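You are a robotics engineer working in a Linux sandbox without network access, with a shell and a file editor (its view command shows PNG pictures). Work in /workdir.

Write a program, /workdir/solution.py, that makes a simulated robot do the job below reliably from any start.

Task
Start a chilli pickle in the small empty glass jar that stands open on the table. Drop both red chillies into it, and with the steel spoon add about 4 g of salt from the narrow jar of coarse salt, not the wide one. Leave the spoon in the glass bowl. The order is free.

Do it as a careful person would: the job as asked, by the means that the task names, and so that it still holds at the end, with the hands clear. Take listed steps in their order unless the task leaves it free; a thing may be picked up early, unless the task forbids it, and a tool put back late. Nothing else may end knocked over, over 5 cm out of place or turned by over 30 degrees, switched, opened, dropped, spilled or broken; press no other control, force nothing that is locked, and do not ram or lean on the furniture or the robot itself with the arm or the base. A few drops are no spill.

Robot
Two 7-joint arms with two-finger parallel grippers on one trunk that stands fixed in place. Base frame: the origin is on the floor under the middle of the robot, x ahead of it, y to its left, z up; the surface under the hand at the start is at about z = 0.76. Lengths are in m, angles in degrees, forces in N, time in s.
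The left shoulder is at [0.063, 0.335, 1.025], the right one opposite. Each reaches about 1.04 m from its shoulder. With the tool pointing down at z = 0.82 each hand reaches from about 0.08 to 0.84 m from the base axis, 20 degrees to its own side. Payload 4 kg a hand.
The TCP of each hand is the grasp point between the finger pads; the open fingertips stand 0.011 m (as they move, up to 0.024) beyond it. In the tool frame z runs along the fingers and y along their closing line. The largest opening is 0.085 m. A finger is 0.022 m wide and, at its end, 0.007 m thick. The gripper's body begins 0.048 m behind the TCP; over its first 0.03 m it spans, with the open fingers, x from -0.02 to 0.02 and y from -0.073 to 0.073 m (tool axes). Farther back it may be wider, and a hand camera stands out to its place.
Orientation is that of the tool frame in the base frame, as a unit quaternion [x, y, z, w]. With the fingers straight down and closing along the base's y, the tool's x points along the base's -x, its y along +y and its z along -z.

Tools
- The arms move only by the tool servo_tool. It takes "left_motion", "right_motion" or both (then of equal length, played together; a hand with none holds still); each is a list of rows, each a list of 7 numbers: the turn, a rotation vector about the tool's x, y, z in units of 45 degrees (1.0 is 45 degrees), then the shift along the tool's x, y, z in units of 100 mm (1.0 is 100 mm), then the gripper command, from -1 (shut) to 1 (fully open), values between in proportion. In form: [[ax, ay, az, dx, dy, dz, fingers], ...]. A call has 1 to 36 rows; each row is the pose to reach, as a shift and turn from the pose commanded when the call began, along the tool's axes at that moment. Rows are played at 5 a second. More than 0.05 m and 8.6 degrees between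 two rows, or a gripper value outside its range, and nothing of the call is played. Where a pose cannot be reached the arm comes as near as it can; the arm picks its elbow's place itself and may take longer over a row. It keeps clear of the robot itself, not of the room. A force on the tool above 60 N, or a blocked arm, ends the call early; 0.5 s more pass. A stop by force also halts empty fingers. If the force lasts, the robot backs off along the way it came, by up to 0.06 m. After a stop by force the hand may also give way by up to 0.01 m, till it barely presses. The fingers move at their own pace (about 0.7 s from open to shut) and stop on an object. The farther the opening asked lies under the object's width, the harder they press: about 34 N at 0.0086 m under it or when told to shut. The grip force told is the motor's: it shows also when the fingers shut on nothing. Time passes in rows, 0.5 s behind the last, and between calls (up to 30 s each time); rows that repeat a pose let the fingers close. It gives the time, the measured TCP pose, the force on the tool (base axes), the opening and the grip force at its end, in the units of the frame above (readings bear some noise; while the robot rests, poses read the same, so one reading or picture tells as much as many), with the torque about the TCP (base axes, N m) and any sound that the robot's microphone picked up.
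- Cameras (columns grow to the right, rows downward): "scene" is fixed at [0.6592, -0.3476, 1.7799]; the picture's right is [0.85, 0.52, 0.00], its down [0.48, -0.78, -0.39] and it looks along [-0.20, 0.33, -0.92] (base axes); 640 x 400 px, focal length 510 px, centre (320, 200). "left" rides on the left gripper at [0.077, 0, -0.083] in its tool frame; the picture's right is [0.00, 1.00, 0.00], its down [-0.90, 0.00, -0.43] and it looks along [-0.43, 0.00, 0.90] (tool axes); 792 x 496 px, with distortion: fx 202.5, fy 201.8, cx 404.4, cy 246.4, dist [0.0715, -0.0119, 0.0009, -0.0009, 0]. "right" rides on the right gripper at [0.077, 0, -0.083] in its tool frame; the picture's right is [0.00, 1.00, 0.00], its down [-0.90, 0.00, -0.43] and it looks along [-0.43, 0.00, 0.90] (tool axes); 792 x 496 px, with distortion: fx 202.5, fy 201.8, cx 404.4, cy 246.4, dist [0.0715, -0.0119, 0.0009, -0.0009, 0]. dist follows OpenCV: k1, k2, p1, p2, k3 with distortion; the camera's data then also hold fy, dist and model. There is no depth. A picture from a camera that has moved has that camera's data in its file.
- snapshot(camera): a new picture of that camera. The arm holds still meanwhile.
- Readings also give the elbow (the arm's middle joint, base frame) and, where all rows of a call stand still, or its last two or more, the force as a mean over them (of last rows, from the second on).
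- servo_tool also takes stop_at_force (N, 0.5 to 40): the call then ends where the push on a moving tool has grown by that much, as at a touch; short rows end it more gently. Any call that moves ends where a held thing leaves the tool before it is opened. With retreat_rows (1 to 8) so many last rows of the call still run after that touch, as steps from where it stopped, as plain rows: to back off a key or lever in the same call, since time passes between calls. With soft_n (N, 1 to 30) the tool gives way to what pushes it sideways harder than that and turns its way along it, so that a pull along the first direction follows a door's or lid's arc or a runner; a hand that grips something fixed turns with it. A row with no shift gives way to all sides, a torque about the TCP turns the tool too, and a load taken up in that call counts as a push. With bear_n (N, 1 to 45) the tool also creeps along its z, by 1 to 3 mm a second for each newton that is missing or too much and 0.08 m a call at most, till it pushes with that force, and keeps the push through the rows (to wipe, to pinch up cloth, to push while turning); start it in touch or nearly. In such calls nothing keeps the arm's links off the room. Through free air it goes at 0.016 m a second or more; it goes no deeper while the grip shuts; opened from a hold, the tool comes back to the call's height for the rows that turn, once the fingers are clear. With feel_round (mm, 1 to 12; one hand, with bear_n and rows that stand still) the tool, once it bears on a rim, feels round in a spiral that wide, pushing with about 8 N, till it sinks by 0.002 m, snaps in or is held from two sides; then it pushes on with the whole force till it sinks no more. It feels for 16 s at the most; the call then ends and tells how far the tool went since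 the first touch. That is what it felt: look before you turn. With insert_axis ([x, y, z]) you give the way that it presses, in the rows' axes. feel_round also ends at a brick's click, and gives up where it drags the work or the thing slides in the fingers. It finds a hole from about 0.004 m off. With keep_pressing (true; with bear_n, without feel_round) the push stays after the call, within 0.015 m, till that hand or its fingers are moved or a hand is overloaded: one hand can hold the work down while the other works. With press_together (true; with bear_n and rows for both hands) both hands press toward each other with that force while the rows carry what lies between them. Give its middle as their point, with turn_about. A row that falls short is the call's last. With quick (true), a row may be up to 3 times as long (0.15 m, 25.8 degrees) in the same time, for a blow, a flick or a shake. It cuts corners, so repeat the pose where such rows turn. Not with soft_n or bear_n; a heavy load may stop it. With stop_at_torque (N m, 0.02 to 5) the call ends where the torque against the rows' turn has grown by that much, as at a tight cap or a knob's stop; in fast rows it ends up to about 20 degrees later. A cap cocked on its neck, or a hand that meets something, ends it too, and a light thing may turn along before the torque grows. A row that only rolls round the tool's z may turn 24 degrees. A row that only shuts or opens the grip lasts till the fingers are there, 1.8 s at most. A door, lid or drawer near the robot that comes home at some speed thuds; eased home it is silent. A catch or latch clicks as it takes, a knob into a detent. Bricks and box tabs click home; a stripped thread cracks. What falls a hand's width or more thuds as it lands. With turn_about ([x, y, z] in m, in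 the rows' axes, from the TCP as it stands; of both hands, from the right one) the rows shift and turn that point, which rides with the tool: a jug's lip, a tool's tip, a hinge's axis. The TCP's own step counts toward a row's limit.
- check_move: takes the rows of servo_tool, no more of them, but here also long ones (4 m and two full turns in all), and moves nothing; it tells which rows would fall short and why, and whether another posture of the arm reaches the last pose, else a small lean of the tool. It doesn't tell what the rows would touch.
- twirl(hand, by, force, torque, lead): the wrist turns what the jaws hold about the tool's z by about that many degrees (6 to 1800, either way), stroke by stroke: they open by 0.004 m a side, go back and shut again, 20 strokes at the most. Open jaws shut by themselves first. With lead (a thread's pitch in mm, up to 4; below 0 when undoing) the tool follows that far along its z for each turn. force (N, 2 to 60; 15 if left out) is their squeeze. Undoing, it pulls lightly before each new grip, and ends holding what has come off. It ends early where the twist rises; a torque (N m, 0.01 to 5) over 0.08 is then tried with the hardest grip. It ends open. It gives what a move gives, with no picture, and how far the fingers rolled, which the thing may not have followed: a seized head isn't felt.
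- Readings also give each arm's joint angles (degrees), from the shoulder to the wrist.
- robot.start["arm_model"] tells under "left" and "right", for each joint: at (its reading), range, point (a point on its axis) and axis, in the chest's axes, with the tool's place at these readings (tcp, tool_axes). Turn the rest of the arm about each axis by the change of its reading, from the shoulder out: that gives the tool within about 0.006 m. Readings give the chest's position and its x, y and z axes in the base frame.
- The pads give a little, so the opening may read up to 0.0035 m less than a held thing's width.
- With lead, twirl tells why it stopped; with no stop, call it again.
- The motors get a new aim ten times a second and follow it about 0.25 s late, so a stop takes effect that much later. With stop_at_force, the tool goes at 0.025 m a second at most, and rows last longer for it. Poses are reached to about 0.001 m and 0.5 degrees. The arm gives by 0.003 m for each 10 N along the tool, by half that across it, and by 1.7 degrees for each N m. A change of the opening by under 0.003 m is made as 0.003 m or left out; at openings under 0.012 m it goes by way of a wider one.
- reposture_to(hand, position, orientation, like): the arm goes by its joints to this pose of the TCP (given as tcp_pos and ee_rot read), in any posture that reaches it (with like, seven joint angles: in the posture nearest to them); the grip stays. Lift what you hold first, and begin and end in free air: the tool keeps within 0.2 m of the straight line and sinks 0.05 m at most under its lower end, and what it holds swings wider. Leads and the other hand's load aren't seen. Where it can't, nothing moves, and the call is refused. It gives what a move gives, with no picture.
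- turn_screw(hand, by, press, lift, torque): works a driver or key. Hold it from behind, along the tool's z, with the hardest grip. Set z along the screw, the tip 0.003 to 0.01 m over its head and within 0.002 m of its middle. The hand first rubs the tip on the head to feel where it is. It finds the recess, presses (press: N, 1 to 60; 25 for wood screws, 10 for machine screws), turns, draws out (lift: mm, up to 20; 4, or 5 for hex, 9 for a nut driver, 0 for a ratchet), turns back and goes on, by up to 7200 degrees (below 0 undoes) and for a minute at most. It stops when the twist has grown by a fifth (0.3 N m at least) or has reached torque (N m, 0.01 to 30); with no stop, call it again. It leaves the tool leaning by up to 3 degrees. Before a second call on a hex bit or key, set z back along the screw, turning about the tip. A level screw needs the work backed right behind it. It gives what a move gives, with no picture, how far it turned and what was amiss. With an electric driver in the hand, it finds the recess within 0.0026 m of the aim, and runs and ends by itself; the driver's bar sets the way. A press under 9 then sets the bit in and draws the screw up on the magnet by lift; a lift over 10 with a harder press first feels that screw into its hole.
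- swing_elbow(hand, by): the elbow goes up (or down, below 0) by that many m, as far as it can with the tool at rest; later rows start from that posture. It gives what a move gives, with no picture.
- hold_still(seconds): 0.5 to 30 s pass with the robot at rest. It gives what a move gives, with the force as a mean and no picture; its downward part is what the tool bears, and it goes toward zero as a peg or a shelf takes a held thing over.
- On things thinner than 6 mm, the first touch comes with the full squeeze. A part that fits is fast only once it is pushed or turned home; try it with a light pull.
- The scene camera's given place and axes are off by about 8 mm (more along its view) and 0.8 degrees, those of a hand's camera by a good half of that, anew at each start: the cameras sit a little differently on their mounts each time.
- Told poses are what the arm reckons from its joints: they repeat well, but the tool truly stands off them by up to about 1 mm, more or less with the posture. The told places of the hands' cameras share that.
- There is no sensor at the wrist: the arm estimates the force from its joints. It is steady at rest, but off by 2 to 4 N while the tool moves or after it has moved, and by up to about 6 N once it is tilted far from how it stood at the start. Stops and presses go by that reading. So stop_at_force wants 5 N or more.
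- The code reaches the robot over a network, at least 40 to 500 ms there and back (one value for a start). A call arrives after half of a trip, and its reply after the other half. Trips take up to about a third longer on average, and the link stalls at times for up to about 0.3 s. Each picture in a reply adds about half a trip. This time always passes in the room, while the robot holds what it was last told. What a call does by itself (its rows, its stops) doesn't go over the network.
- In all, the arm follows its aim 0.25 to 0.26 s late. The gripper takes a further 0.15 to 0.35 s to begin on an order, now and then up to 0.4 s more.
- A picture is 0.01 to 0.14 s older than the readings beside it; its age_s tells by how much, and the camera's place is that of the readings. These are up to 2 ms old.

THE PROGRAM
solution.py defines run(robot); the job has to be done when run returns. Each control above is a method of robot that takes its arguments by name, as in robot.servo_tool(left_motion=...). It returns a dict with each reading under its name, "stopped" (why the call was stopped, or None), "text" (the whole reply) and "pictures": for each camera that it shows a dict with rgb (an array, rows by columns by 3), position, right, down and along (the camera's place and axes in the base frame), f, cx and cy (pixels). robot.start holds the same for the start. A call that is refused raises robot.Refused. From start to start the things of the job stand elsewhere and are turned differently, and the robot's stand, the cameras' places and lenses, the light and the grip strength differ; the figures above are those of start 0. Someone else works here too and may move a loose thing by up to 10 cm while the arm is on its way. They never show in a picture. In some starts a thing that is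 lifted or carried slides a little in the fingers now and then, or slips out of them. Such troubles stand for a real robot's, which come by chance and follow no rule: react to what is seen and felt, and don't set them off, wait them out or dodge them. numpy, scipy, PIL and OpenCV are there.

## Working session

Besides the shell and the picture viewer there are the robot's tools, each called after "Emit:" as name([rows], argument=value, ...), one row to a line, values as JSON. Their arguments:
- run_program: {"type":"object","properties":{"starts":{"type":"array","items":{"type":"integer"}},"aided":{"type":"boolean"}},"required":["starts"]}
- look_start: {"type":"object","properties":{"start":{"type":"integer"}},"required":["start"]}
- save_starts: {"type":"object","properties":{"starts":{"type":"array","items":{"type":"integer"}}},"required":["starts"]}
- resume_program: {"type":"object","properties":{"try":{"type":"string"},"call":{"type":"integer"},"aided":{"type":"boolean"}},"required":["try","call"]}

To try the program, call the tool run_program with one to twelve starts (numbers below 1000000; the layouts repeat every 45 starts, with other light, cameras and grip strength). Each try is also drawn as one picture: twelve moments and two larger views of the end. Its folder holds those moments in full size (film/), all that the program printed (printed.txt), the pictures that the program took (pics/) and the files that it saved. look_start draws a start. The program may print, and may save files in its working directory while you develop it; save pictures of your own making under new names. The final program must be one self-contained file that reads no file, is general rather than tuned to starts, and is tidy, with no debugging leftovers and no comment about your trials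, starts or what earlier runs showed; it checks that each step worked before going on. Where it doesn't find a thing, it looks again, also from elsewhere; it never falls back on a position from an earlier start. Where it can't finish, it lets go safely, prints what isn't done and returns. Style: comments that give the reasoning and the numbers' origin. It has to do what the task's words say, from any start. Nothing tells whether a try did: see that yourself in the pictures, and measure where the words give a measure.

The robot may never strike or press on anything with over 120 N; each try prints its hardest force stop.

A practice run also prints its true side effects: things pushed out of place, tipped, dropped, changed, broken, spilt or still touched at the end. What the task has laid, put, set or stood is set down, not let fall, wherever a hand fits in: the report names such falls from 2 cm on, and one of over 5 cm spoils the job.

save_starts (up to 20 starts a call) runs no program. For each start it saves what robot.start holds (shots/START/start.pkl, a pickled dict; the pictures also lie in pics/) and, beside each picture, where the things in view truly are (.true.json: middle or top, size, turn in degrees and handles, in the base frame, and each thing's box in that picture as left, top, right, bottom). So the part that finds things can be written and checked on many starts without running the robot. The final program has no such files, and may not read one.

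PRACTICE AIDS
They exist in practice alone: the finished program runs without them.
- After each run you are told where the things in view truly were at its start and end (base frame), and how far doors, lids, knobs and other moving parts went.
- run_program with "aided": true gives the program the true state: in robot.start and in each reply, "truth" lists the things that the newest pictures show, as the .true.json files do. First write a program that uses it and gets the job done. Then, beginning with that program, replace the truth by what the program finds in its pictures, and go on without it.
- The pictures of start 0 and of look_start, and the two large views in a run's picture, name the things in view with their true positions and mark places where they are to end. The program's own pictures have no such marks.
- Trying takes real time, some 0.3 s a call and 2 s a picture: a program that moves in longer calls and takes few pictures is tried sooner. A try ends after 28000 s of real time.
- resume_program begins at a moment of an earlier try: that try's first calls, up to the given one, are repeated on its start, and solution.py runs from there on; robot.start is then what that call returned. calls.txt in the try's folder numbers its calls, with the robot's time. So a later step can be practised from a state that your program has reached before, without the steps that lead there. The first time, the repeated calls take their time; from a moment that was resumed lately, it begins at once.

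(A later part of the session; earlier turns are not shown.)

```bash
cd /workdir && cat src/47_jar.py src/48_salt.py
```

```text
# The salt jar's frame: origin in the middle of its mouth, z up its axis, x away from the hand.
JAR_HEIGHT = 0.1225
# Seen from the hand that holds it, the glass draws dark lines along the rim, the far side of the
# neck's foot and the near side of the shoulder. Rows: radius, depth under the rim, from and to (degrees).
JAR_LINES = ((0.0303, 0, -180, 180), (0.029, 0.0145, -80, 80), (0.0362, 0.027, 125, 235))
JAR_RIM_EDGES = ((0.0313, 0, -180, 180), (0.028, 0, -180, 180))


def held_jar_poses(x):
    """Poses in the tool frame from rows of: the mouth (3) and the axis' lean back toward the hand."""
    poses = np.tile(np.eye(4), (len(x), 1, 1))
    poses[:, :3, :3] = Rotation.from_euler("Y", x[:, 3], degrees=True).as_matrix() @ axes([1, 0, 0], [0, 0, 1])
    poses[:, :3, 3] = x[:, :3]
    return poses


def fit_held_jar(picture, guess):
    """The jar's pose in the hand, from that hand's own picture, and how well it fits (up to 1)."""
    grey = np.log(picture.rgb.astype(np.float32).mean(2) + 10)
    dark = np.tanh((blur(grey, 6) - blur(grey, 1.8)) / 0.25)
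    slope = np.dstack([cv2.Sobel(blur(grey, 1), cv2.CV_32F, a, b, scale=1 / 8) for a, b in ((1, 0), (0, 1))])

    def arcs(x, rows, ahead=0.0):
        points = np.array([r * heading(np.linspace(a, b, 48) + ahead, np.zeros(48)).T - d * UP for r, d, a, b in rows])
        poses = (picture.tool @ held_jar_poses(x))[:, None]
        return points @ poses[..., :3, :3].swapaxes(-1, -2) + poses[..., None, :3, 3]

    def lines(x):
        return picture.sample(dark, arcs(x, JAR_LINES)).mean((1, 2))

    def edges(x):
        points = arcs(x, JAR_RIM_EDGES)
        run = picture.project(arcs(x, JAR_RIM_EDGES, 1.0)) - picture.project(points)
        run /= np.linalg.norm(run, axis=-1, keepdims=True)
        g = picture.sample(slope, points)
        across, along = np.abs(g[..., 0] * run[..., 1] - g[..., 1] * run[..., 0]), np.abs(np.sum(g * run, -1))
        return np.tanh((across - 2 * along) / 0.12).mean((1, 2))

    # A jar that slides turns about the pads, which lie at the TCP, and moves along its axis or out of them.
    lean = np.degrees(np.arctan2(-guess[2, 2], guess[0, 2]))
    trials = np.array([[*turn([0, 1, 0], more) @ (guess[:3, 3] + up * guess[:3, 2] + out * guess[:3, 0]), lean + more]
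                       for more in np.arange(-16, 16.1, 1) for up in np.arange(-0.022, 0.0101, 0.001)
                       for out in np.arange(-0.006, 0.0061, 0.002)])
    starts, rough = [[*guess[:3, 3], lean]], lines(trials)
    for _ in range(6):
        starts.append(trials[np.argmax(rough)])
        rough[np.all(np.abs(trials - starts[-1]) < [0.0015, 1, 0.0015, 2.5], 1)] = -1

    def score(x):
        return (edges(x) + lines(x)) / 2

    fits = [climb(score, start, [0.0007, 0.0007, 0.0007, 1.2], tries=120) for start in starts]
    fits = [climb(score, start, [0.0005, 0.0003, 0.0005, 1.0], tries=120) for start, _ in fits]
    best, fit = max(fits, key=lambda found: found[1])
    DEBUG('   held jar', best.round(4), round(fit, 2), [round(f, 2) for _, f in fits])
    return held_jar_poses(best[None])[0], fit


JAR_FLOOR = 0.768           # height of the grains on the floor of the standing jar


def floor_of_jar(picture, rim):
    """The cloth under the jar, 0.25 mm to the cell, and the cells that are seen through the jar's floor."""
    points = Grid.around(rim, 0.05, 0.00025).points(TABLE)
    through = picture.eye + (points - picture.eye) * (picture.eye[2] - JAR_FLOOR) / (picture.eye[2] - TABLE)
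    return points, np.linalg.norm((through - rim)[..., :2], axis=-1) < 0.0368


def count_spots(strength, salt):
    """Blur swells the grains but does not shift them, so they are counted, brightest first and 3.5 mm
    apart. A small grain weighs 0.082 g; a big one holds four such spots and weighs four times as much."""
    spots, count = blur(np.float32(strength), 4) * salt, 0
    while spots.max() > 0:
        cv2.circle(spots, cv2.minMaxLoc(spots)[3], 14, 0, -1)
        count += 1
    return count


def salt_by_colour(picture, rim):
    """Grams on the jar's floor, good to about an eighth: salt is both its greyest and its brightest part.
    That misses the grains in shade, so each spot stands for 0.095 g."""
    points, floor = floor_of_jar(picture, rim)
    colour = np.log(blur(picture.sample(np.float32(picture.rgb), points), 0.8) + 8)
    light = colour[..., 1:].mean(2)
    red = blur(colour[..., 0] - light, 1.5)
    white = (np.interp(red, np.percentile(red[floor], [0.5, 70]), (1, 0))
             * np.interp(light, np.percentile(light[floor], [30, 99.5]), (0, 1)) * floor)
    return 0.095 * count_spots(white, cv2.morphologyEx(np.uint8(white > 0.5), cv2.MORPH_OPEN, disc(3)))


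def salt_by_change(picture, bare, rim):
    """The same, good to about a twelfth, with a picture of the bare floor on the same cloth: salt is what
    has grown brighter in green and blue, where the cloth is dark."""
    points, floor = floor_of_jar(picture, rim)
    now, then = (blur(p.sample(np.float32(p.rgb[..., 1:].mean(2)), points), 0.8) + 8 for p in (picture, bare))

    def misfit(shift):
        change = np.log(now / slid(then, *shift).clip(1))[floor]
        return np.mean(np.minimum(np.abs(change - np.median(change)), 0.1))

    then = slid(then, *min(itertools.product(range(-5, 6), repeat=2), key=misfit)).clip(1)
    # The cloth between the grains tells how the light has changed.
    change = np.log(now / then)
    light = np.median(change[floor])
    for _ in range(2):
        cloth = np.float32(floor & (cv2.dilate(np.uint8(np.abs(change - light) > 0.1), disc(5)) == 0))
        light = blur(change * cloth, 24) / (blur(cloth, 24) + 1e-9)
    then, brighter = then * np.exp(light), floor & (change - light > 0.1)
    # A grain's shaded facets reach 0.3 of the way from the cloth to its own white.
    white = cv2.dilate(now * brighter, disc(13))
    salt = cv2.morphologyEx(np.uint8(brighter & (now - then > 0.3 * (white - then))), cv2.MORPH_CLOSE, disc(3))
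    parts, count = ndimage.label(cv2.morphologyEx(salt, cv2.MORPH_OPEN, disc(5)))
    if not count:
        return 0.0
    peaks = ndimage.maximum(now, parts, np.arange(1, count + 1))
    salt = np.uint8(np.isin(parts, 1 + np.flatnonzero(peaks > 0.75 * np.percentile(now[parts > 0], 95))))
    # From 6 mm inside a closed patch on, the grains lie on each other: 1.2 mg more to the cell.
    heap = cv2.distanceTransform(cv2.morphologyEx(salt, cv2.MORPH_CLOSE, disc(11)), cv2.DIST_L2, 5) > 24
    return 0.082 * count_spots(np.maximum(now - then, 0) * floor, salt) + 0.0012 * heap.sum()


def pallor(picture, points, rim):
    """Log brightness of these points of the cloth, 0.5 mm apart, in green and blue, where salt stands out most.
    Also where they are in view: not behind the gripper, or the jar's rim and shoulder."""
    seen = cv2.erode(np.uint8(picture.shows(points)), disc(17)) > 0
    for radius, z in ((0.034, rim[2]), (0.038, rim[2] - 0.02)):
        through = picture.eye + (points - picture.eye) * (picture.eye[2] - z) / (picture.eye[2] - TABLE)
        seen &= np.abs(np.linalg.norm((through - rim)[..., :2], axis=-1) - radius) > 0.005
    return np.log(blur(picture.sample(np.float32(picture.rgb[..., 1:].mean(2)), points), 1) + 20), seen


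def middles(grid, mask):
    parts, count = ndimage.label(mask)
    return grid.at(np.reshape(ndimage.center_of_mass(mask, parts, range(1, count + 1)), (-1, 2)), 0)[:, :2]


def litter_round_jar(pictures, rim):
    """What lies under and round the standing jar: the places of stray grains, and of everything bigger.
    Glints on the glass lie elsewhere in each picture, and drop out of the median."""
    grid = Grid.around(rim, 0.17, 0.0005)
    points, layers = grid.points(TABLE + 0.001), []
    for p in pictures:
        pale, seen = pallor(p, points, rim)
        dot = cv2.dilate(pale - np.max([slid(pale, x, y) for x, y, _ in circle((0, 0, 0), 7, n=24)], 0), disc(5))
        light = blur(p.sample(np.float32(p.rgb[..., 0]), points), 1)
        layers.append(np.ma.array([dot, p.sample(redness(p), points), light / np.median(light[seen])], mask=[~seen] * 3))
    dot, red, light = np.float32(np.ma.median(np.ma.stack(layers), 0).filled(0))
    # The cloth has red within 25 mm everywhere; a board or a saucer has none. Herbs are green, twigs dark.
    red = blur(red, 2)
    things = (cv2.morphologyEx(red, cv2.MORPH_CLOSE, disc(101)) < 0.3) | (red < -0.3) | (red > 1.5) | (light < 0.4)
    things &= np.linalg.norm((points - rim)[..., :2], axis=-1) > 0.045
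    # A grain is 0.3 to 0.9 paler than all of the ring 3.5 mm round it, the cloth's own stitches hardly 0.24.
    return middles(grid, dot > 0.24), points[::4, ::4, :2][things[::4, ::4]]


def skipped_grains(before, after, rim):
    """The places that grains have left and those they have come to, between two pictures from one pose through
    the jar in the hand. With 1 mm of shift allowed for, those change by 0.2 or more, others by 0.12 at the most."""
    grid = Grid.around(rim, 0.056, 0.0005)
    points = grid.points(TABLE + 0.001)
    (then, seen), (now, _) = pallor(before, points, rim), pallor(after, points, rim)
    now -= blur(now - then, 12)
    away = np.linalg.norm((points - rim)[..., :2], axis=-1)
    return (middles(grid, seen & (away < 0.046) & (then - cv2.dilate(now, disc(5)) > 0.15)),
            middles(grid, seen & (away < 0.056) & (now - cv2.dilate(then, disc(5)) > 0.15)))


def salt_on_spoon(picture, spoon, heaped):
    """Grams in the spoon's bowl, from close by, good to about a fifth. Bare steel is smooth but for
    one long highlight; only among grains do edges run two ways at once."""
    cell = 0.2
    middle = carry(spoon, (-0.005, 0, 0.148))
    facing = axes(middle - picture.eye, spoon[:3, 2])
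    points = middle + (np.moveaxis(np.indices((260, 220)), 0, -1) - [130, 110]) @ facing[:, :2].T * cell / 1000
    outline = np.zeros(picture.rgb.shape[:2], np.uint8)
    cv2.fillPoly(outline, [np.int32(np.rint(picture.project(carry(spoon, spoon_outline(0.12, 1, 0.001)[0]))))], 1)
    bowl = picture.sample(outline, points)
    inner = np.float32(cv2.erode(bowl, disc(13)))
    a, b = np.gradient(blur(np.log(picture.sample(picture.rgb.astype(np.float32).mean(2), points) + 70), 1.8))
    size = np.hypot(a, b)
    noise = np.percentile(np.abs(a - blur(a, 6))[40:110, 60:160], 60)       # the bowl's rear half is mostly bare
    a, b = (np.clip((size - 3 * noise - 0.001) / 0.006, 0, 1) * g / (size + 1e-9) * inner for g in (a, b))
    aa, bb, ab = (blur(g, 4.5) / (blur(inner, 4.5) + 1e-3) for g in (a * a, b * b, a * b))
    corners = (aa + bb) / 2 - np.hypot((aa - bb) / 2, ab)
    salt = ndimage.binary_fill_holes(cv2.morphologyEx(np.uint8(corners > 0.06) * bowl, cv2.MORPH_CLOSE, disc(15)))
    salt = cv2.erode(np.uint8(salt) | 1 - bowl, disc(7)) & bowl
    area = salt.sum() * cell ** 2
    if DEBUG: picture.mask, picture.points, picture.area = salt, points, area
    # The heap grows higher as it grows wider: 430 square mm weigh 5.2 g as scooped, 3.6 g once tipped level.
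    return float(0.0041 * area + (1.87e-5 if heaped else 1.0e-5) * area ** 2)
```

```bash
cd /workdir && cat src/60_job.py src/65_keeping.py
```

```text
# ---------------------------------------------------------------- handling and looking

# Where the hands look from: position, azimuth and dip of the tool. The camera looks 25 degrees lower.
VIEWS = (("left", (0.48, 0.27, 1.04), -8, 56), ("right", (0.46, -0.22, 1.04), 15, 56),
         ("right", (0.68, -0.17, 1.02), 20, 42), ("left", (0.78, 0.25, 1.02), -12, 42))
MORE_VIEWS = (("left", (0.72, 0.45, 1.04), 20, 42), ("right", (0.70, -0.45, 1.04), -15, 42),
              ("right", (0.55, -0.10, 1.06), 35, 65), ("left", (0.55, 0.10, 1.06), -35, 65))
NEAR_VIEWS = (("right", (0.42, -0.28, 1.05), 0, 70), ("left", (0.42, 0.08, 1.05), -20, 70))
REST = {"left": pose((0.52, 0.33, 1.05), axes(heading(0, 50), UP)),
        "right": pose((0.57, -0.28, 1.05), axes(heading(58, 15), UP))}


class Slipped(Exception):
    """A thing has left the fingers, or was never between them."""


def back(T, distance):
    return shifted(T, -distance * T[:3, 2])


class Worker(Hands):
    """Knows where the vessels stand and what the hands hold, and keeps checking both."""

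    def __init__(self, robot):
        super().__init__(robot)
        self.pictures = [self.picture(h, robot.start) for h in HANDS]
        self.places = {}                        # middle of each vessel's rim
        self.homes = {}                         # where that belongs
        self.trails = {}                        # times and places of its sightings since it was last set down
        self.held = {h: None for h in HANDS}
        self.in_hand = {}                       # pose of the held thing in the tool frame
        self.bulk = {}                          # balls round it, in its own frame
        self.width = {}                         # opening that the fingers read on it
        self.on_spoon = 0.0                     # grams of salt

    def go(self, hand, *poses, **options):
        arrived = self.move(hand, *poses, **options)
        self.feel(hand, arrived)
        if not arrived:
            raise GiveUp("the %s hand was stopped (%s)" % (hand, self.stop))

    def go_best(self, hand, options, opening=None, make_room=True, **more):
        """Where there is no way, the other hand may be what bars it."""
        try:
            index = self.reach(hand, options, None if self.held[hand] else opening, **more)
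        except GiveUp as reason:
            DEBUG('   BARRED', hand, reason, self.stop)
            self.feel(hand, False)
            if not make_room or gap(self.aim[OTHER[hand]], REST[OTHER[hand]])[0] < 0.01:
                raise
            self.rest(OTHER[hand], make_room=False)
            return self.go_best(hand, options, opening, False, **more)
        self.feel(hand, True)
        return index

    def feel(self, hand, arrived):
        """Fingers that have lost their thing shut further."""
        if self.held[hand] and not arrived:
            self.now = self.robot.hold_still(seconds=1.0)
        for h in HANDS:
            if self.held[h] and (self.opening(h) < 0.35 * self.width[h] or h == hand and "left the tool" in (self.stop or "")):
                name = self.held[h]
                self.release(h, self.width[h] + 0.02)
                raise Slipped("the %s slipped out of the %s hand" % (name, h))

    def grasp(self, hand, name, widths, in_hand, balls):
        """Shuts the fingers; balls (x, y, z, radius) give the thing's bulk in its own frame."""
        before, width = self.opening(hand), self.fingers(hand, 0.0)
        DEBUG('   grasp', hand, name, width, self.now[hand + '_finger_force'], self.now[hand + '_contact_force'], self.now['time_s'])
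        if not widths[0] <= width <= widths[1]:
            self.fingers(hand, before)
            self.go(hand, back(self.aim[hand], 0.06), step=0.02)
            raise Slipped("the %s hand did not get hold of the %s" % (hand, name))
        self.held[hand], self.width[hand], self.bulk[hand] = name, width, balls
        self.trails.pop(name, None)
        self.hold(hand, in_hand)

    def hold(self, hand, in_hand):
        self.in_hand[hand] = in_hand
        self.load[hand] = [(*carry(in_hand, ball[:3]), ball[3]) for ball in self.bulk[hand]]

    def release(self, hand, opening):
        self.held[hand], self.load[hand] = None, []
        self.fingers(hand, opening)

    def holding(self, hand, thing):
        """The tool pose that has the held thing at this pose."""
        return thing @ inverse(self.in_hand[hand])

    def rise(self, hand):
        """Straight up, till the hand is over the jars; at full stretch it has to draw in, too."""
        here = self.aim[hand]
        if here[2, 3] < 0.95:
            inward = unit((self.arms[hand].shoulder - here[:3, 3]) * [1, 1, 0])
            ends = [shifted(here, (0.96 - here[2, 3]) * UP + more * inward) for more in (0, 0.03, 0.08)]
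            short = self.arms[hand].follow(np.tile(self.joints(hand), (3, 1)), [line(here, end) for end in ends])[1].max(1)
            self.go(hand, ends[int(np.argmin(np.maximum(short, 0.002)))], step=0.025)

    def rest(self, hand, make_room=True):
        """Aside and high up. A hand that would spill salt on the way stays where it is."""
        if self.held[hand] != "salt jar" and not (self.held[hand] == "spoon" and self.on_spoon):
            self.rise(hand)
            self.go_best(hand, [(0, [REST[hand] @ BY_THE_FACES if self.held[hand] == "spoon" else REST[hand]])], 0.085, make_room)

    def make_way(self, hand, place):
        if np.linalg.norm(self.aim[hand][:3, 3] - place) < 0.27 and gap(self.aim[hand], REST[hand])[0] > 0.01:
            self.rest(hand)

    def insist(self, step):
        """A step starts from what it sees and holds, so after a mishap it is simply begun again:
        up to eight times after a slip, twice after anything else."""
        patience = 8
        while True:
            try:
                return step()
            except (Slipped, GiveUp, self.robot.Refused) as mishap:
                DEBUG('MISHAP', mishap, self.now['time_s'], self.stop, [self.tool(h)[:3, 3].round(3) for h in HANDS])
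                patience -= 1 if isinstance(mishap, Slipped) else 3
                if patience < 0:
                    raise GiveUp(mishap)
                print("Trying again: %s." % mishap)

    def look_from(self, views):
        """Pictures from those of the views that a free hand can get to."""
        pictures = []
        for hand, position, azimuth, dip in views:
            options = [(100 * more, [pose(position + more * UP, axes(heading(azimuth, dip), UP))]) for more in (0, 0.05)]
            if not self.held[hand] and self.rank(hand, options, 0.085, HANDS):
                self.go_best(hand, options, opening=0.085)
                pictures.append(self.picture(hand))
        return pictures

    def creeps(self, name):
        places = np.reshape([place for _, place in self.trails.get(name, [])], (-1, 3))
        return np.sum(np.linalg.norm(np.diff(places, axis=0), axis=1) > 0.004) > 1

    def note(self, name, place):
        """A vessel belongs where it first stood, or where someone has set it since. That shows as one long
        step, whereas a jar that creeps makes many short ones, of 12 mm a second at the most."""
        self.homes.setdefault(name, place)
        if name in self.trails:
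            time, last = self.trails[name][-1]
            if np.linalg.norm(place - last) > max(0.045, 0.012 * (self.now["time_s"] - time) * self.creeps(name)):
                self.homes[name] = self.homes[name] + place - last
                DEBUG('   SOMEONE moved', name, (place - last).round(3))
                del self.trails[name]
        self.trails.setdefault(name, []).append((self.now["time_s"], place))
        self.places[name] = place
        self.room.glass[name] = (place[0], place[1], RIMS[name][2], RIMS[name][1] + 0.001)
        self.room.clear(place, RIMS[name][2] + 0.03)

    def place(self, name):
        if name not in self.places:
            raise GiveUp("the %s was not found" % name)
        return self.places[name]

    def survey(self):
        """Looks over the table, sets the cameras right and finds the three vessels."""
        for views in (VIEWS, MORE_VIEWS):
            self.pictures += self.look_from(views)
            calibrate(self.pictures[-8:], self.mounts)
            self.room.survey(self.pictures)
            for name in ("glass bowl", "salt jar", "empty jar"):
                self.search(name)
            if len(self.places) == 3:
                return

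    def search(self, name):
        """Where a vessel has not shown plainly, the likeliest places are looked at from close by and from two sides."""
        doubted = []
        while name not in self.places and len(doubted) < 3:
            place, score = find_vessel(self.pictures, name, *WORKTOP, [*self.places.values(), *doubted])
            DEBUG(name, place.round(4), round(score, 2))
            if score < 0.27:
                doubted.append(place)
                hand = min(HANDS, key=lambda h: np.linalg.norm(self.arms[h].shoulder - place))
                self.make_way(OTHER[hand], place)
                toward = azimuth_of(place - self.arms[hand].shoulder)
                close = self.look_from([(hand, place - 0.22 * heading(toward + more, 40), toward + more, 40) for more in (-25, 25)])
                place, score = find_vessel(close if len(close) == 2 else close + self.pictures, name, place, 0.11, self.places.values())
                DEBUG('   closely', len(close), place.round(4), round(score, 2), TRUTH(name))
            if score >= 0.27:
                self.note(name, place)

    def view(self, hand):
        """A picture in which what the hand holds is known to hide the room."""
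        picture = self.picture(hand)
        picture.cover = [(*carry(picture.tool, ball[:3]), ball[3]) for ball in self.load[hand]]
        return picture

    def still_there(self, name, hand, blind=False):
        """Checks a vessel's place and makes it more exact. One that is off may be on the move, so two
        looks have to agree, less closely if it keeps moving. A faint rim only counts where it is
        expected, and the flatter the view, the fainter it may be; blind says that this view is known
        to show none. Returns the last picture, or None if the vessel is gone."""
        for tolerance in (0.004, 0.006, 0.01, 0.015):
            picture, last = self.view(hand), self.places[name]
            place, score = find_vessel([picture], name, last, 0.012)
            DEBUG('   check', name, place.round(4), (place - last).round(4), round(score, 2), 'dip', round(dip_of(last - picture.eye)), TRUTH(name))
            if score < 0.45:        # the foot of a jar's neck, 15 mm from its rim, scores up to that much
                further, better = find_vessel([picture], name, last, 0.045)
                DEBUG('   wider', further.round(4), round(better, 2))
                if better > max(0.36, score + 0.1):
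                    place, score = further, better
            if score < 0.3:
                needed = np.interp(dip_of(last - picture.eye), (25, 45), (0.16, 0.22))
                return picture if blind or find_vessel([picture], name, last, 0.003)[1] > needed else None
            self.note(name, place)
            if np.linalg.norm(place - last) < tolerance:
                return picture
        return None

    def find_again(self, name, hand):
        """A vessel is not where it was: it may have been moved by up to 0.1 m. The hand goes to the spots
        that show that patch best, and does not turn, so that it spills nothing. One picture can mistake
        a ring at another height for the rim; two from 9 cm apart cannot. They must agree to 4 mm, or to
        24 mm where both show the rim plainly, for a jar that is still moving."""
        self.rise(hand)
        last, picture = self.places[name], self.view(hand)
        others = [place for other, place in self.places.items() if other != name and other in self.room.glass]
        offsets = np.arange(-0.36, 0.37, 0.04)
        spots = np.array([[last[0] + x, last[1] + y, z] for x in offsets for y in offsets for z in (0.98, 1.04, 1.10)])
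        patch = np.vstack([circle(last, radius, n=12) for radius in (0.04, 0.09, 0.13)]) - (spots - picture.tool[:3, 3])[:, None]
        merit = np.mean(picture.shows(patch) * np.minimum(1, 0.0015 / picture.grain(patch)) ** 2, 1)
        merit -= 0.4 * np.linalg.norm(spots - picture.tool[:3, 3], axis=1)
        grid = Grid.around(last, 0.28, 0.002)
        before = np.zeros(grid.shape)
        away = np.linalg.norm(grid.points(last[2]) - last, axis=-1)
        for reach in (0, 0.13, 0.13, 0.21, 0.21):
            order = np.argsort(-merit)[:120]
            ways = [line(self.aim[hand], pose(spot, self.aim[hand][:3, :3]), 0.025) for spot in spots[order]]
            postures = self.arms[hand].follow(np.tile(self.joints(hand), (len(ways), 1)), ways)
            best = int(np.argmin(self.costs(hand, *postures, self.opening(hand), (name,)) / 100 - merit[order]))
            if self.can(hand, ways[best][-1:], (name,)):
                self.go(hand, ways[best][-1], step=0.025)
            merit[np.linalg.norm(spots - spots[order[best]], axis=1) < 0.09] = -1
            picture = self.view(hand)
            scores = vessel_scores([picture], name, grid, others)
            close, loose = (np.minimum(scores, ndimage.maximum_filter(before, cells)) for cells in (5, 25))
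            cell, score = peak(np.maximum(close, loose - 0.2) * (away < reach))
            DEBUG('   again', name, grid.at(cell, 0).round(4), round(score, 2), TRUTH(name))
            if score > 0.24:
                return self.note(name, find_vessel([picture], name, grid.at(cell, 0), 0.008)[0])
            before = np.maximum(before, scores)
        raise GiveUp("the %s is not to be seen" % name)

    def come_to(self, hand, name, options_for, closer=0, **more):
        """Goes to the first pose of the best option for that vessel, and on by so many more, and makes
        sure at both that the vessel has not been moved meanwhile. Returns the option's index and the
        last picture."""
        blind = False
        for _ in range(4):
            index = self.go_best(hand, options_for(self.place(name)), **more)
            picture = self.still_there(name, hand, blind)
            if picture and closer:
                self.go(hand, *options_for(self.places[name])[index][1][1:closer + 1], step=0.02, swing=5)
                picture = self.still_there(name, hand, blind)
            if picture:
                return index, picture
            missed = self.places[name]
            self.find_again(name, hand)
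            blind = np.linalg.norm(self.places[name] - missed) < 0.005
        raise GiveUp("the %s does not stay in its place" % name)

    def look_at(self, hand, name, aside=0, dip=50):
        """A picture of that vessel from about 0.2 m, seen so far aside of the way that the arm reaches."""
        def options(place):
            toward = azimuth_of(place - self.arms[hand].shoulder) + aside
            return [(abs(more) / 20 + far * 10 + steeper / 5, [pose(place - far * z, axes(z, UP))])
                    for more in (0, -20, 20) for steeper in (0, 20) for far in (0.2, 0.26)
                    for z in [heading(toward + more, dip + steeper)]]

        return self.come_to(hand, name, options, opening=0.085)[1]


# ---------------------------------------------------------------- keeping the jars in their places

HOVER = 0.017               # a jar that is only shifted is lifted no higher than it could safely fall
FOOT = 0.043                # a grain this far from a jar's axis is clear of its foot


class Keeper(Worker):
    """There are stray grains on the cloth. A jar that stands on one rides on it from the first jolt on,
    and creeps away by several mm a second. So such a jar is stood on clean cloth, close to its place."""

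    def nearest_hand(self, name):
        free = [hand for hand in HANDS if not self.held[hand]]
        if not free:
            raise GiveUp("no hand is free")
        hand = min(free, key=lambda h: np.linalg.norm(self.arms[h].shoulder - self.place(name)))
        self.make_way(OTHER[hand], self.places[name])
        self.rise(hand)
        return hand

    def look_down_on(self, hand, name):
        """Four pictures from 0.26 m over the cloth, so that each spot is clear of the rim in some. The open
        fingers pass 20 mm over the glass; the flatter the hand has to lie, the further back it stays."""
        camera = (inverse(self.pictures[0].tool) @ self.pictures[0].place())[:3, 3]

        def options(rim):
            toward, found = azimuth_of(rim - self.arms[hand].shoulder), []
            for more, (dip, short) in itertools.product(range(-45, 46, 15), ((55, 0), (45, 0.01), (35, 0.04), (25, 0.08))):
                R = axes(heading(toward + more, dip), UP)
                eyes = [rim + 0.145 * UP + axes(UP, heading(toward + more)) @ [ahead - short, aside, 0]
                        for ahead, aside in ((-0.06, 0), (-0.01, 0.05), (-0.01, -0.05), (0, 0))]
                found.append((abs(more) / 30 + 100 * short, [pose(eye - R @ camera, R) for eye in eyes]))
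            return found

        index, picture = self.come_to(hand, name, options, opening=0.085)
        pictures = [picture]
        for view in options(self.places[name])[index][1][1:]:
            self.go(hand, view)
            TAG('down')
            pictures.append(self.picture(hand))
        return litter_round_jar(pictures, self.places[name])

    def take_by_neck(self, hand, name):
        """The fingertips go either side of the neck, their lowest corner 12 mm under the rim and as much
        of them before its widest point as behind it. The camera then looks down through the mouth."""
        def options(rim):
            toward, found = azimuth_of(rim - self.arms[hand].shoulder), []
            for more, dip in itertools.product(range(-60, 61, 15), (50, 43, 35)):
                R = axes(heading(toward + more, dip), UP)
                corner = rim - 0.012 * UP + 0.012 / np.tan(np.radians(2 * dip)) * heading(toward + more)
                grip = pose(corner - R @ [-0.011, 0, 0.017], R)
                found.append((abs(more) / 30 + (50 - dip) / 5, [shifted(back(grip, 0.03), 0.07 * UP), shifted(grip, 0.02 * UP), grip,
                                                                shifted(grip, self.homes[name] - rim + HOVER * UP)]))
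            return found

        index, _ = self.come_to(hand, name, options, closer=1, opening=0.085, skip=(name,))
        _, over, grip, _ = options(self.places[name])[index][1]
        if not self.move(hand, over, grip, step=0.005, stop_at_force=8):
            self.go(hand, shifted(over, 0.02 * UP))
            raise Slipped("the %s moved from under the fingers" % name)
        if self.creeps(name):       # it has moved on, and will by half as much again till the fingers are shut
            grip = shifted(grip, 1.5 * (self.rim_close_by(hand, name) - self.places[name]))
            self.move(hand, grip)
        self.grasp(hand, name, 2 * RIMS[name][0] + np.array([-0.007, 0.008]), inverse(grip) @ pose(self.places[name]), [])
        self.places[name] = self.rim_close_by(hand, name)
        self.hold(hand, inverse(grip) @ pose(self.places[name]))

    def rim_close_by(self, hand, name):
        place, score = find_vessel([self.picture(hand)], name, self.places[name], 0.025)
        DEBUG('   close by', place.round(4), (place - self.places[name]).round(4), round(score, 2), TRUTH(name))
        return place if score > 0.45 else self.places[name]

    def free_spots(self, hand, name, things):
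        """Places within 42 mm of the jar's own that the hand can bring it to, and the cost of each. Beyond
        0.93 m the shoulder lifts it only slowly, and beyond 0.96 m not at all."""
        home, rim, grip = self.homes[name][:2], self.places[name][:2], self.aim[hand]
        spots = Grid.around(home, 0.042, 0.003).points(0).reshape(-1, 3)[:, :2]
        spots = spots[np.linalg.norm(spots - home, axis=1) < 0.042]
        ways = [[shifted(grip, [*(spot - rim), HOVER])] for spot in spots]
        effort = self.costs(hand, *self.arms[hand].follow(np.tile(self.joints(hand), (len(ways), 1)), ways), self.opening(hand), (name,))
        walls = [circle((x, y, 0), radius + 0.015)[:, :2] for other, (x, y, radius, _) in self.room.glass.items() if other != name]
        room, shift = cKDTree(np.vstack([things, *walls, home + 1])).query(spots)[0], np.linalg.norm(spots - home, axis=1)
        stretch = np.linalg.norm(spots - self.arms[hand].shoulder[:2], axis=1)
        free = (effort < 100) & (room > FOOT) & (stretch < max(0.93, stretch[np.argmin(shift)] + 0.003)) | (shift < 0.001)
        return spots[free], (shift + 3 * np.maximum(0, 0.052 - room) + np.interp(stretch, (0.93, 0.95, 1.05), (0, 0.01, 0.4)))[free]

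    def stand_on_clean_cloth(self, hand, name, grains, things):
        """Grains that a jar is lifted off skip away by up to 40 mm, and on the cloth's pale threads they hardly
        show. So the jar is dabbed on the best spot between two pictures, till nothing skips any more. The longer
        that takes, the further it may go to avoid a grain."""
        def over(spot, height):
            return shifted(grip, [*(spot - self.places[name][:2]), height])

        self.take_by_neck(hand, name)
        spots, costs = self.free_spots(hand, name, things)
        grip, spot, left, come = self.aim[hand], self.places[name][:2], *np.zeros((2, 0, 2))
        try:
            if np.linalg.norm(spot - self.arms[hand].shoulder[:2]) < 0.96:
                self.go(hand, over(spot, HOVER), step=0.015)
            for dabs in range(14):
                stayed = cKDTree(np.vstack([left, spot + 1])).query(grains)[0] > 0.004
                grains = np.vstack([grains[stayed & (np.linalg.norm(grains - spot, axis=1) > 0.037)], come])
                dirt = np.clip((FOOT + 0.004 - np.linalg.norm(spots[:, None] - grains, axis=-1)) / 0.004, 0, 1).sum(1)
                spot = spots[np.argmin(costs + (0.024 + 0.002 * dabs) * dirt)]
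                self.go(hand, over(spot, HOVER), step=0.015)
                TAG('before')
                before = self.picture(hand)
                self.feel(hand, self.move(hand, over(spot, -0.001), step=0.004, stop_at_force=8))
                self.go(hand, over(spot, HOVER), step=0.015)
                TAG('after')
                left, come = skipped_grains(before, self.picture(hand), np.array([*spot, RIMS[name][1] + HOVER]))
                DEBUG('   dab', dabs, ((spot - self.homes[name][:2]) * 1000).round(), 'left', ((left - spot) * 1000).round().tolist(), 'come', ((come - spot) * 1000).round().tolist(), TRUTH(name))
                if not len(left) and not len(come):
                    break
        finally:
            if self.held[hand]:
                self.move(hand, shifted(self.aim[hand], (grip[2, 3] - 0.001 - self.aim[hand][2, 3]) * UP), step=0.004, stop_at_force=8)
                self.release(hand, 0.085)
            self.note(name, np.array([*carry(self.tool(hand), self.in_hand[hand][:3, 3])[:2], RIMS[name][1]]))
            self.go(hand, shifted(self.aim[hand], 0.025 * UP), shifted(back(self.aim[hand], 0.03), 0.09 * UP), step=0.025)

    def stays(self, hand, name):
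        """Whether the jar is within 46 mm of its place and at rest: two looks then agree to 0.3 mm."""
        if not self.still_there(name, hand):
            self.look_at(hand, name)
        before = self.places[name]
        self.now = self.robot.hold_still(seconds=4.0)
        return (bool(self.still_there(name, hand)) and np.linalg.norm(self.places[name] - before) < 0.001
                and np.linalg.norm(self.places[name] - self.homes[name]) < 0.046)

    def settle(self, hand, name):
        for _ in range(3):
            if self.stays(hand, name):
                return
            self.stand_on_clean_cloth(hand, name, *self.look_down_on(hand, name))
        if not self.stays(hand, name):
            raise GiveUp("the %s does not stay where it is set" % name)

    def clear_footing(self):
        """Before anything is dropped into the pickle jar. Through its foot a grain can be too faint to
        see, so those close by are taken as a sign, too."""
        hand = self.nearest_hand("empty jar")
        grains, things = self.look_down_on(hand, "empty jar")
        DEBUG('   grains', [g for g in ((grains - self.places['empty jar'][:2]) * 1000).round().tolist() if np.hypot(*g) < 90], TRUTH('empty jar'))
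        if np.any(np.linalg.norm(grains - self.places["empty jar"][:2], axis=1) < 0.075):
            self.stand_on_clean_cloth(hand, "empty jar", grains, things)
        self.settle(hand, "empty jar")

    def stop_creeping(self):
        if self.creeps("empty jar"):
            self.mind("empty jar")

    def mind(self, name):
        hand = self.nearest_hand(name)
        self.look_at(hand, name)
        self.settle(hand, name)
```

```bash
cd /workdir && sed -n 1,270p src/70_salt.py
```

```text
# ---------------------------------------------------------------- the salt

SALT_WANTED = 4.0
SPOON_BALLS = [(0, 0, z, 0.008) for z in (0.06, 0.08, 0.1)] + [(-0.004, 0, z, 0.017) for z in (0.128, 0.153)]
JAR_TILT = 75               # the salt heaps at about 45 degrees, so it gathers at the low wall and stays in
JAR_ROLL = 50               # about the jar's axis, which brings the left camera over its mouth
UPRIGHT, DRAWN_BACK, JUST_SHORT, OVER_SPOON = range(4)      # the jar's poses at the place of scooping
SHOW = (0.018, 0.006, -10)  # where in the salt jar's mouth the spoon is shown to the left camera
GRAMS_PER_DEPTH = 500       # each mm that the spoon goes further into the heap loads half a gram


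def spoon_at(place, azimuth, dip, roll=0.0):
    """Pose of the spoon with its tip at that place."""
    R = axes(heading(azimuth, dip), UP) @ turn([0, 0, 1], roll)
    return pose(place - R @ SPOON_TIP, R)


def spoon_in_jar(jar, depth, low, slant, roll=0.0):
    """Pose of the spoon in the tilted jar: its tip so deep under the rim and so far from the axis
    toward the low wall, its handle steeper than the axis by slant."""
    axis = jar[:3, 2]
    down = -unit(UP - axis * axis[2])
    return spoon_at(jar[:3, 3] - depth * axis + low * down, azimuth_of(-axis), dip_of(-axis) + slant, roll)


def from_behind(spoon):
    """The right hand looks with its camera on top, rolls, and takes the handle's last 40 mm by its flat
    faces. It closes 2 mm high and 1.5 degrees flatter, so it lifts the spoon and doesn't lever it on the rim."""
    in_line = spoon @ pose((0.002, 0, 0.017), turn([0, 1, 0], 1.5))
    grip = in_line @ BY_THE_FACES
    return [shifted(back(in_line, 0.075), 0.02 * UP), back(grip, 0.05), grip, shifted(back(grip, 0.01), 0.09 * UP)]


class Salter(Keeper):
    """The salt lies 90 mm down in a jar with a mouth of 56 mm, where a spoon can't be levelled. So the
    left hand tilts that jar toward the spoon in the right hand."""

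    def __init__(self, robot):
        super().__init__(robot)
        self.salt = 0.0             # grams in the pickle jar
        self.spooned = 0.0          # grams that were seen on the spoon on their way there
        self.bare = None            # picture of its floor without salt and its place then; () if none was to be had
        self.heap = 0.0655          # depth under the tilted jar's rim at which the spoon meets salt
        self.home = None            # pose in which the salt jar stood
        self.slide = np.zeros(3)    # from there to where it left the table
        self.station = None         # its poses for scooping
        self.jar_fit = 0.34         # least score at which the jar is taken as seen in the hand
        self.spoon = None           # pose of the spoon in the glass bowl, as long as that is known

    # -- the spoon

    def see_spoon(self, pictures):
        spoon, fit = find_leaning_spoon(pictures, self.place("glass bowl"))
        self.spoon = spoon if fit > 0.22 else None
        for along in (0, 0.03) * (fit > 0.22):
            self.room.clear(carry(spoon, (0, 0, along)), 0.035)
        return self.spoon is not None

    def look_for_spoon(self):
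        """The free hands look into the glass bowl, then again from elsewhere."""
        for hand in HANDS:
            self.rise(hand)
        for more, dip in ((0, 50), (35, 35)):
            pictures = []
            for hand in (h for h in HANDS if not self.held[h]):
                pictures.append(self.look_at(hand, "glass bowl", more * (1 if hand == "right" else -1), dip))
                if self.see_spoon(pictures):
                    return
                self.rest(hand)
        raise GiveUp("the spoon is not to be seen in the glass bowl")

    def spoon_still_there(self, hand):
        """A last look before the fingers go to the handle."""
        picture = self.still_there("glass bowl", hand)
        if not picture:
            self.spoon = None
            self.find_again("glass bowl", hand)
        return bool(picture) and self.see_spoon([picture])

    def turn_spoon(self, turns):
        """The left hand, or else the right one, pinches the handle by its edges and turns the spoon round in its
        bowl by one of these (penalty, degrees). It comes from above, or from behind where the bowl is far."""
        def keys(by, dip, side, swing):
            outward = azimuth_of(-self.spoon[:3, 2])
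            z = heading(outward, dip)
            grip = pose(carry(self.spoon, (0, 0, 0.029)) - 0.014 * z, axes(z, side * heading(outward, dip - 90)))
            steps = np.linspace(0, by, 1 + int(np.ceil(abs(by) / swing)))
            arc = [swung(shifted(grip, 0.012 * UP), self.places["glass bowl"], UP, step) for step in steps]
            view = shifted(back(grip, 0.08), 0.02 * UP - 0.07 * heading(outward) * (side > 0))     # the bowl clear of the fingers
            return [view, back(grip, 0.06), grip, *arc, shifted(arc[-1], -0.0115 * UP), shifted(back(arc[-1], 0.05), 0.04 * UP)]

        ways = [(penalty + abs(dip - 70) / 10 + (side < 0), (by, dip, side))
                for penalty, by in turns for dip in (50, 60, 70, 85, 105, 125, 145) for side in (1, -1)]
        options = [(penalty, keys(*way, 30)) for penalty, way in ways]
        hand = "left" if self.rank("left", options, 0.085, ("glass bowl", "right")) else "right"
        self.make_way(OTHER[hand], self.places["glass bowl"])
        index = self.go_best(hand, options, opening=0.085, skip=("glass bowl",))
        planned = self.spoon
        if not self.spoon_still_there(hand) or gap(planned, self.spoon)[0] > 0.025:
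            return
        _, over, grip, *arc, down, away = keys(*ways[index][1], 7.5)
        spoon, self.spoon = self.spoon, None
        self.go(hand, over, opening=0.036, step=0.015)
        self.go(hand, grip, step=0.015)
        self.grasp(hand, "spoon", (0.009, 0.016), inverse(grip) @ spoon, [])
        self.go(hand, arc[0], step=0.006)
        self.go(hand, *arc[1:], swing=8)
        self.go(hand, down, step=0.004)
        self.release(hand, 0.036)
        self.go(hand, away)
        self.spoon = swung(spoon, self.places["glass bowl"], UP, ways[index][1][0])

    def take_spoon(self):
        """The scoop needs the spoon in line with the right hand. Where its handle points away from
        that hand, it is turned first."""
        for _ in range(7):
            if self.spoon is None:
                self.look_for_spoon()
            bowl = self.places["glass bowl"]
            off = wrap(azimuth_of(self.arms["right"].shoulder - bowl) - azimuth_of(-self.spoon[:3, 2]))
            turns = [0] + [wrap(off + more) for more in range(-45, 46, 15)]
            options = [(abs(wrap(by - off)) / 15, from_behind(swung(self.spoon, bowl, UP, by))) for by in turns]
            ranked = self.rank("right", options, 0.036, ("glass bowl", "left"))
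            if not ranked:
                raise GiveUp("the right hand cannot get at the spoon")
            costs = {turns[index]: cost for cost, index, _ in ranked[::-1]}
            if costs.get(0, np.inf) > ranked[0][0] + 8:
                good = sorted(costs, key=costs.get)[:3]
                whole = [(costs[by] + abs(by + more) / 90, by + more) for by in good for more in (0, -360 * np.sign(by))]
                partly = [(30 + abs(by) * (1 - part) / 4, part * by) for _, by in whole[:2] for part in (0.35, 0.6)]
                self.turn_spoon(whole + partly)
                continue
            self.make_way("left", bowl)
            planned = self.spoon
            self.go_best("right", [(0, from_behind(planned))], opening=0.036, skip=("glass bowl",))
            if self.spoon_still_there("right") and gap(planned, self.spoon)[0] < 0.025:
                spoon, self.spoon = self.spoon, None
                _, near, grip, up = from_behind(spoon)
                self.go("right", near, grip, step=0.015, swing=8.2)
                self.grasp("right", "spoon", (0.0008, 0.004), pose((0, 0, -0.017)) @ inverse(BY_THE_FACES), SPOON_BALLS)
                self.on_spoon = 0.0
                return self.go("right", up, step=0.02)
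        raise GiveUp("the spoon could not be taken")

    def see_held_spoon(self, picture):
        """The handle slides and turns between the pads now and then. Returns whether they still have
        25 mm of it, and it still lies along them."""
        for more in (0, 12, -12, 24, -24):
            guess = swung(self.in_hand["right"], np.array([0, 0, 0.01]), [0, 1, 0], more)
            seen, fit = fit_held_spoon(picture, self.tool("right"), guess)
            if fit > (0.3 if more else 0.22):
                self.hold("right", seen)
                break
        held = self.in_hand["right"]
        return held[2, 3] < 0 and abs(carry(held, (0, 0, 0.025))[0]) < 0.009 and held[2, 2] > np.cos(np.radians(13))

    def show_spoon(self):
        """The right camera cannot see the spoon past its own finger, so the free left hand looks at it."""
        self.rise("right")
        self.go_best("right", [(0, [self.holding("right", spoon_at(np.array([0.64, 0.03, 1.0]), 75, 5))])])
        self.rise("left")
        return all([self.see_held_spoon(picture) for picture in self.look_from([("left", (0.60, 0.04, 1.07), -10, 45)])])

    def lay_spoon_down(self):
        """Leans the spoon in the glass bowl, 1 mm over where it will rest and with its tip 4 mm short of
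        the far wall, so that it doesn't push the bowl."""
        def options(bowl):
            toward = azimuth_of(self.arms["right"].shoulder - bowl)
            rests = leaning(bowl, np.array([[toward + more, 0, SPOON_OVERHANG + 0.004, 0.001] for more in range(-45, 46, 15)]))
            grips = [self.holding("right", rest) for rest in rests]
            return [(abs(k - 3), [shifted(back(grip, 0.01), 0.09 * UP), shifted(grip, 0.015 * UP), grip, back(grip, 0.055),
                                  from_behind(rest)[0]]) for k, (grip, rest) in enumerate(zip(grips, rests))]

        self.show_spoon()
        self.rest("left")
        index, _ = self.come_to("right", "glass bowl", options, skip=("glass bowl",))
        _, near, grip, *away = options(self.places["glass bowl"])[index][1]
        self.go("right", near, step=0.02)
        self.go("right", grip, step=0.005)
        self.release("right", 0.036)
        self.go("right", *away, step=0.025, swing=8.2)
        self.spoon_still_there("right")

    # -- the salt jar

    def slide_for(self, rim, azimuth):
        """Beyond 0.9 m the shoulder can barely lift the full jar, so that is first drawn in along the
        table. None where something stands in the way."""
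        ray = (rim - self.arms["left"].shoulder) * [1, 1, 0]
        slide = -max(0, np.linalg.norm(ray) - 0.895) / (unit(ray) @ heading(azimuth)) * heading(azimuth)
        foot = np.array([[[*(rim + slide)[:2], TABLE + 0.04, 0.04]]])
        return None if slide.any() and self.room.crowding(foot, 0.005, ("salt jar",)).max() > 0 else slide

    def take_salt_jar(self):
        """From the side and low down, near its centre of mass, where the 3.5 N of its weight cannot
        turn it between the pads. The palm stays just clear of the glass. Where it can, the hand comes
        from a little higher, where its camera sees the rim against the salt."""
        def options(rim):
            toward = azimuth_of(rim - self.arms["left"].shoulder)
            found = []
            for more, dip, rise in itertools.product(range(-60, 61, 12), (20, 26), (0.0, 0.05)):
                short, slide = 0.002 if dip == 20 else 0.0055, self.slide_for(rim, toward + more)
                grip = pose([*rim[:2], TABLE + 0.052] - short * heading(toward + more), axes(heading(toward + more, dip), UP))
                drawn = shifted(grip, 0.002 * UP + (0 if slide is None else slide))
                held = inverse(pose([*rim[:2], TABLE + JAR_HEIGHT], axes(UP, grip[:3, 2]))) @ grip
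                found.append((abs(more) / 25 + (dip - 20) / 2 - rise * 40 + 20 * (slide is None),
                              [shifted(back(grip, 0.095), (0.015 + rise) * UP), shifted(back(grip, 0.055), rise / 2 * UP),
                               grip, drawn, shifted(drawn, 0.14 * UP), *[jar @ held for jar in self.station_at(0.62, 0.18, 0)]]))
            return found

        self.rise("left")
        index, _ = self.come_to("left", "salt jar", options, closer=1, opening=0.085, skip=("salt jar",))
        _, near, grip, drawn, up, *_ = options(self.places["salt jar"])[index][1]
        self.go("left", near, grip, step=0.015)
        jar, self.home = (pose([*where["salt jar"][:2], TABLE + JAR_HEIGHT], axes(UP, grip[:3, 2])) for where in (self.places, self.homes))
        self.slide = (drawn - grip + jar - self.home)[:3, 3] * [1, 1, 0]
        self.grasp("left", "salt jar", (0.069, 0.079), inverse(grip) @ jar, [(0, 0, -0.085, 0.04), (0, 0, -0.03, 0.04)])
        self.station = None
        self.room.glass.pop("salt jar", None)
        self.go("left", *line(grip, drawn, 0.012), up, step=0.02)

    def see_held_jar(self):
        """Whether the jar shows where it should be in the hand. In poor light the score is lower
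        throughout, so the same low score is not doubted twice."""
        seen, fit = fit_held_jar(self.picture("left"), self.in_hand["left"])
        if fit < self.jar_fit or abs(self.opening("left") - self.width["left"]) > 0.004:
            self.jar_fit = min(self.jar_fit, max(0.85 * fit, 0.24))
            return False
        self.hold("left", seen)
        return True

    def jar_sits_well(self):
        """A jar that has slid far would lead the spoon's handle against the left camera."""
        if not self.see_held_jar():
            return False
        camera = carry(inverse(self.in_hand["left"]), (0.077, 0, -0.083))
        DEBUG('   camera in jar frame', camera.round(4))
        return camera[0] < -0.035 and camera[2] < 0.05

    def jar_stage(self):
        return int(np.argmin([np.dot(gap(self.aim["left"], self.holding("left", jar)), (1, 0.003)) for jar in self.station]))

    def move_jar(self, stage):
        """Along the station's poses, from the one that the jar is nearest to."""
        keys, now = [self.holding("left", jar) for jar in self.station], self.jar_stage()
        way = keys[now + 1:stage + 1] if stage > now else keys[stage:now][::-1]
        self.go("left", *way or [keys[stage]], step=0.02, swing=6)

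    def part_hands(self):
        """The jar draws back from the spoon, which first comes to the middle of its mouth."""
        if self.held["left"] and self.station and self.jar_stage() > DRAWN_BACK:
            if self.held["right"] and gap(self.aim["right"], *self.in_jar(self.station[-1], SHOW))[0] > 0.005:
                self.go("right", *self.in_jar(self.station[-1], SHOW), step=0.01, swing=5)
            self.move_jar(DRAWN_BACK)

    def put_salt_jar_back(self):
        """To the place and the turn that it had. It is lowered till the table takes it: the last 8 mm
        by feel, or the last 90 where it may hang lower in the hand than it did."""
        def over(height):
            return self.holding("left", shifted(self.home, self.slide + height * UP))

        if self.station:
            self.move_jar(UPRIGHT)
            self.station = None
            self.go_best("left", [(0, [over(0.15)])], steady=True)
        sure = self.see_held_jar()
        self.go("left", over(0.09), step=0.025)
        if sure:
```

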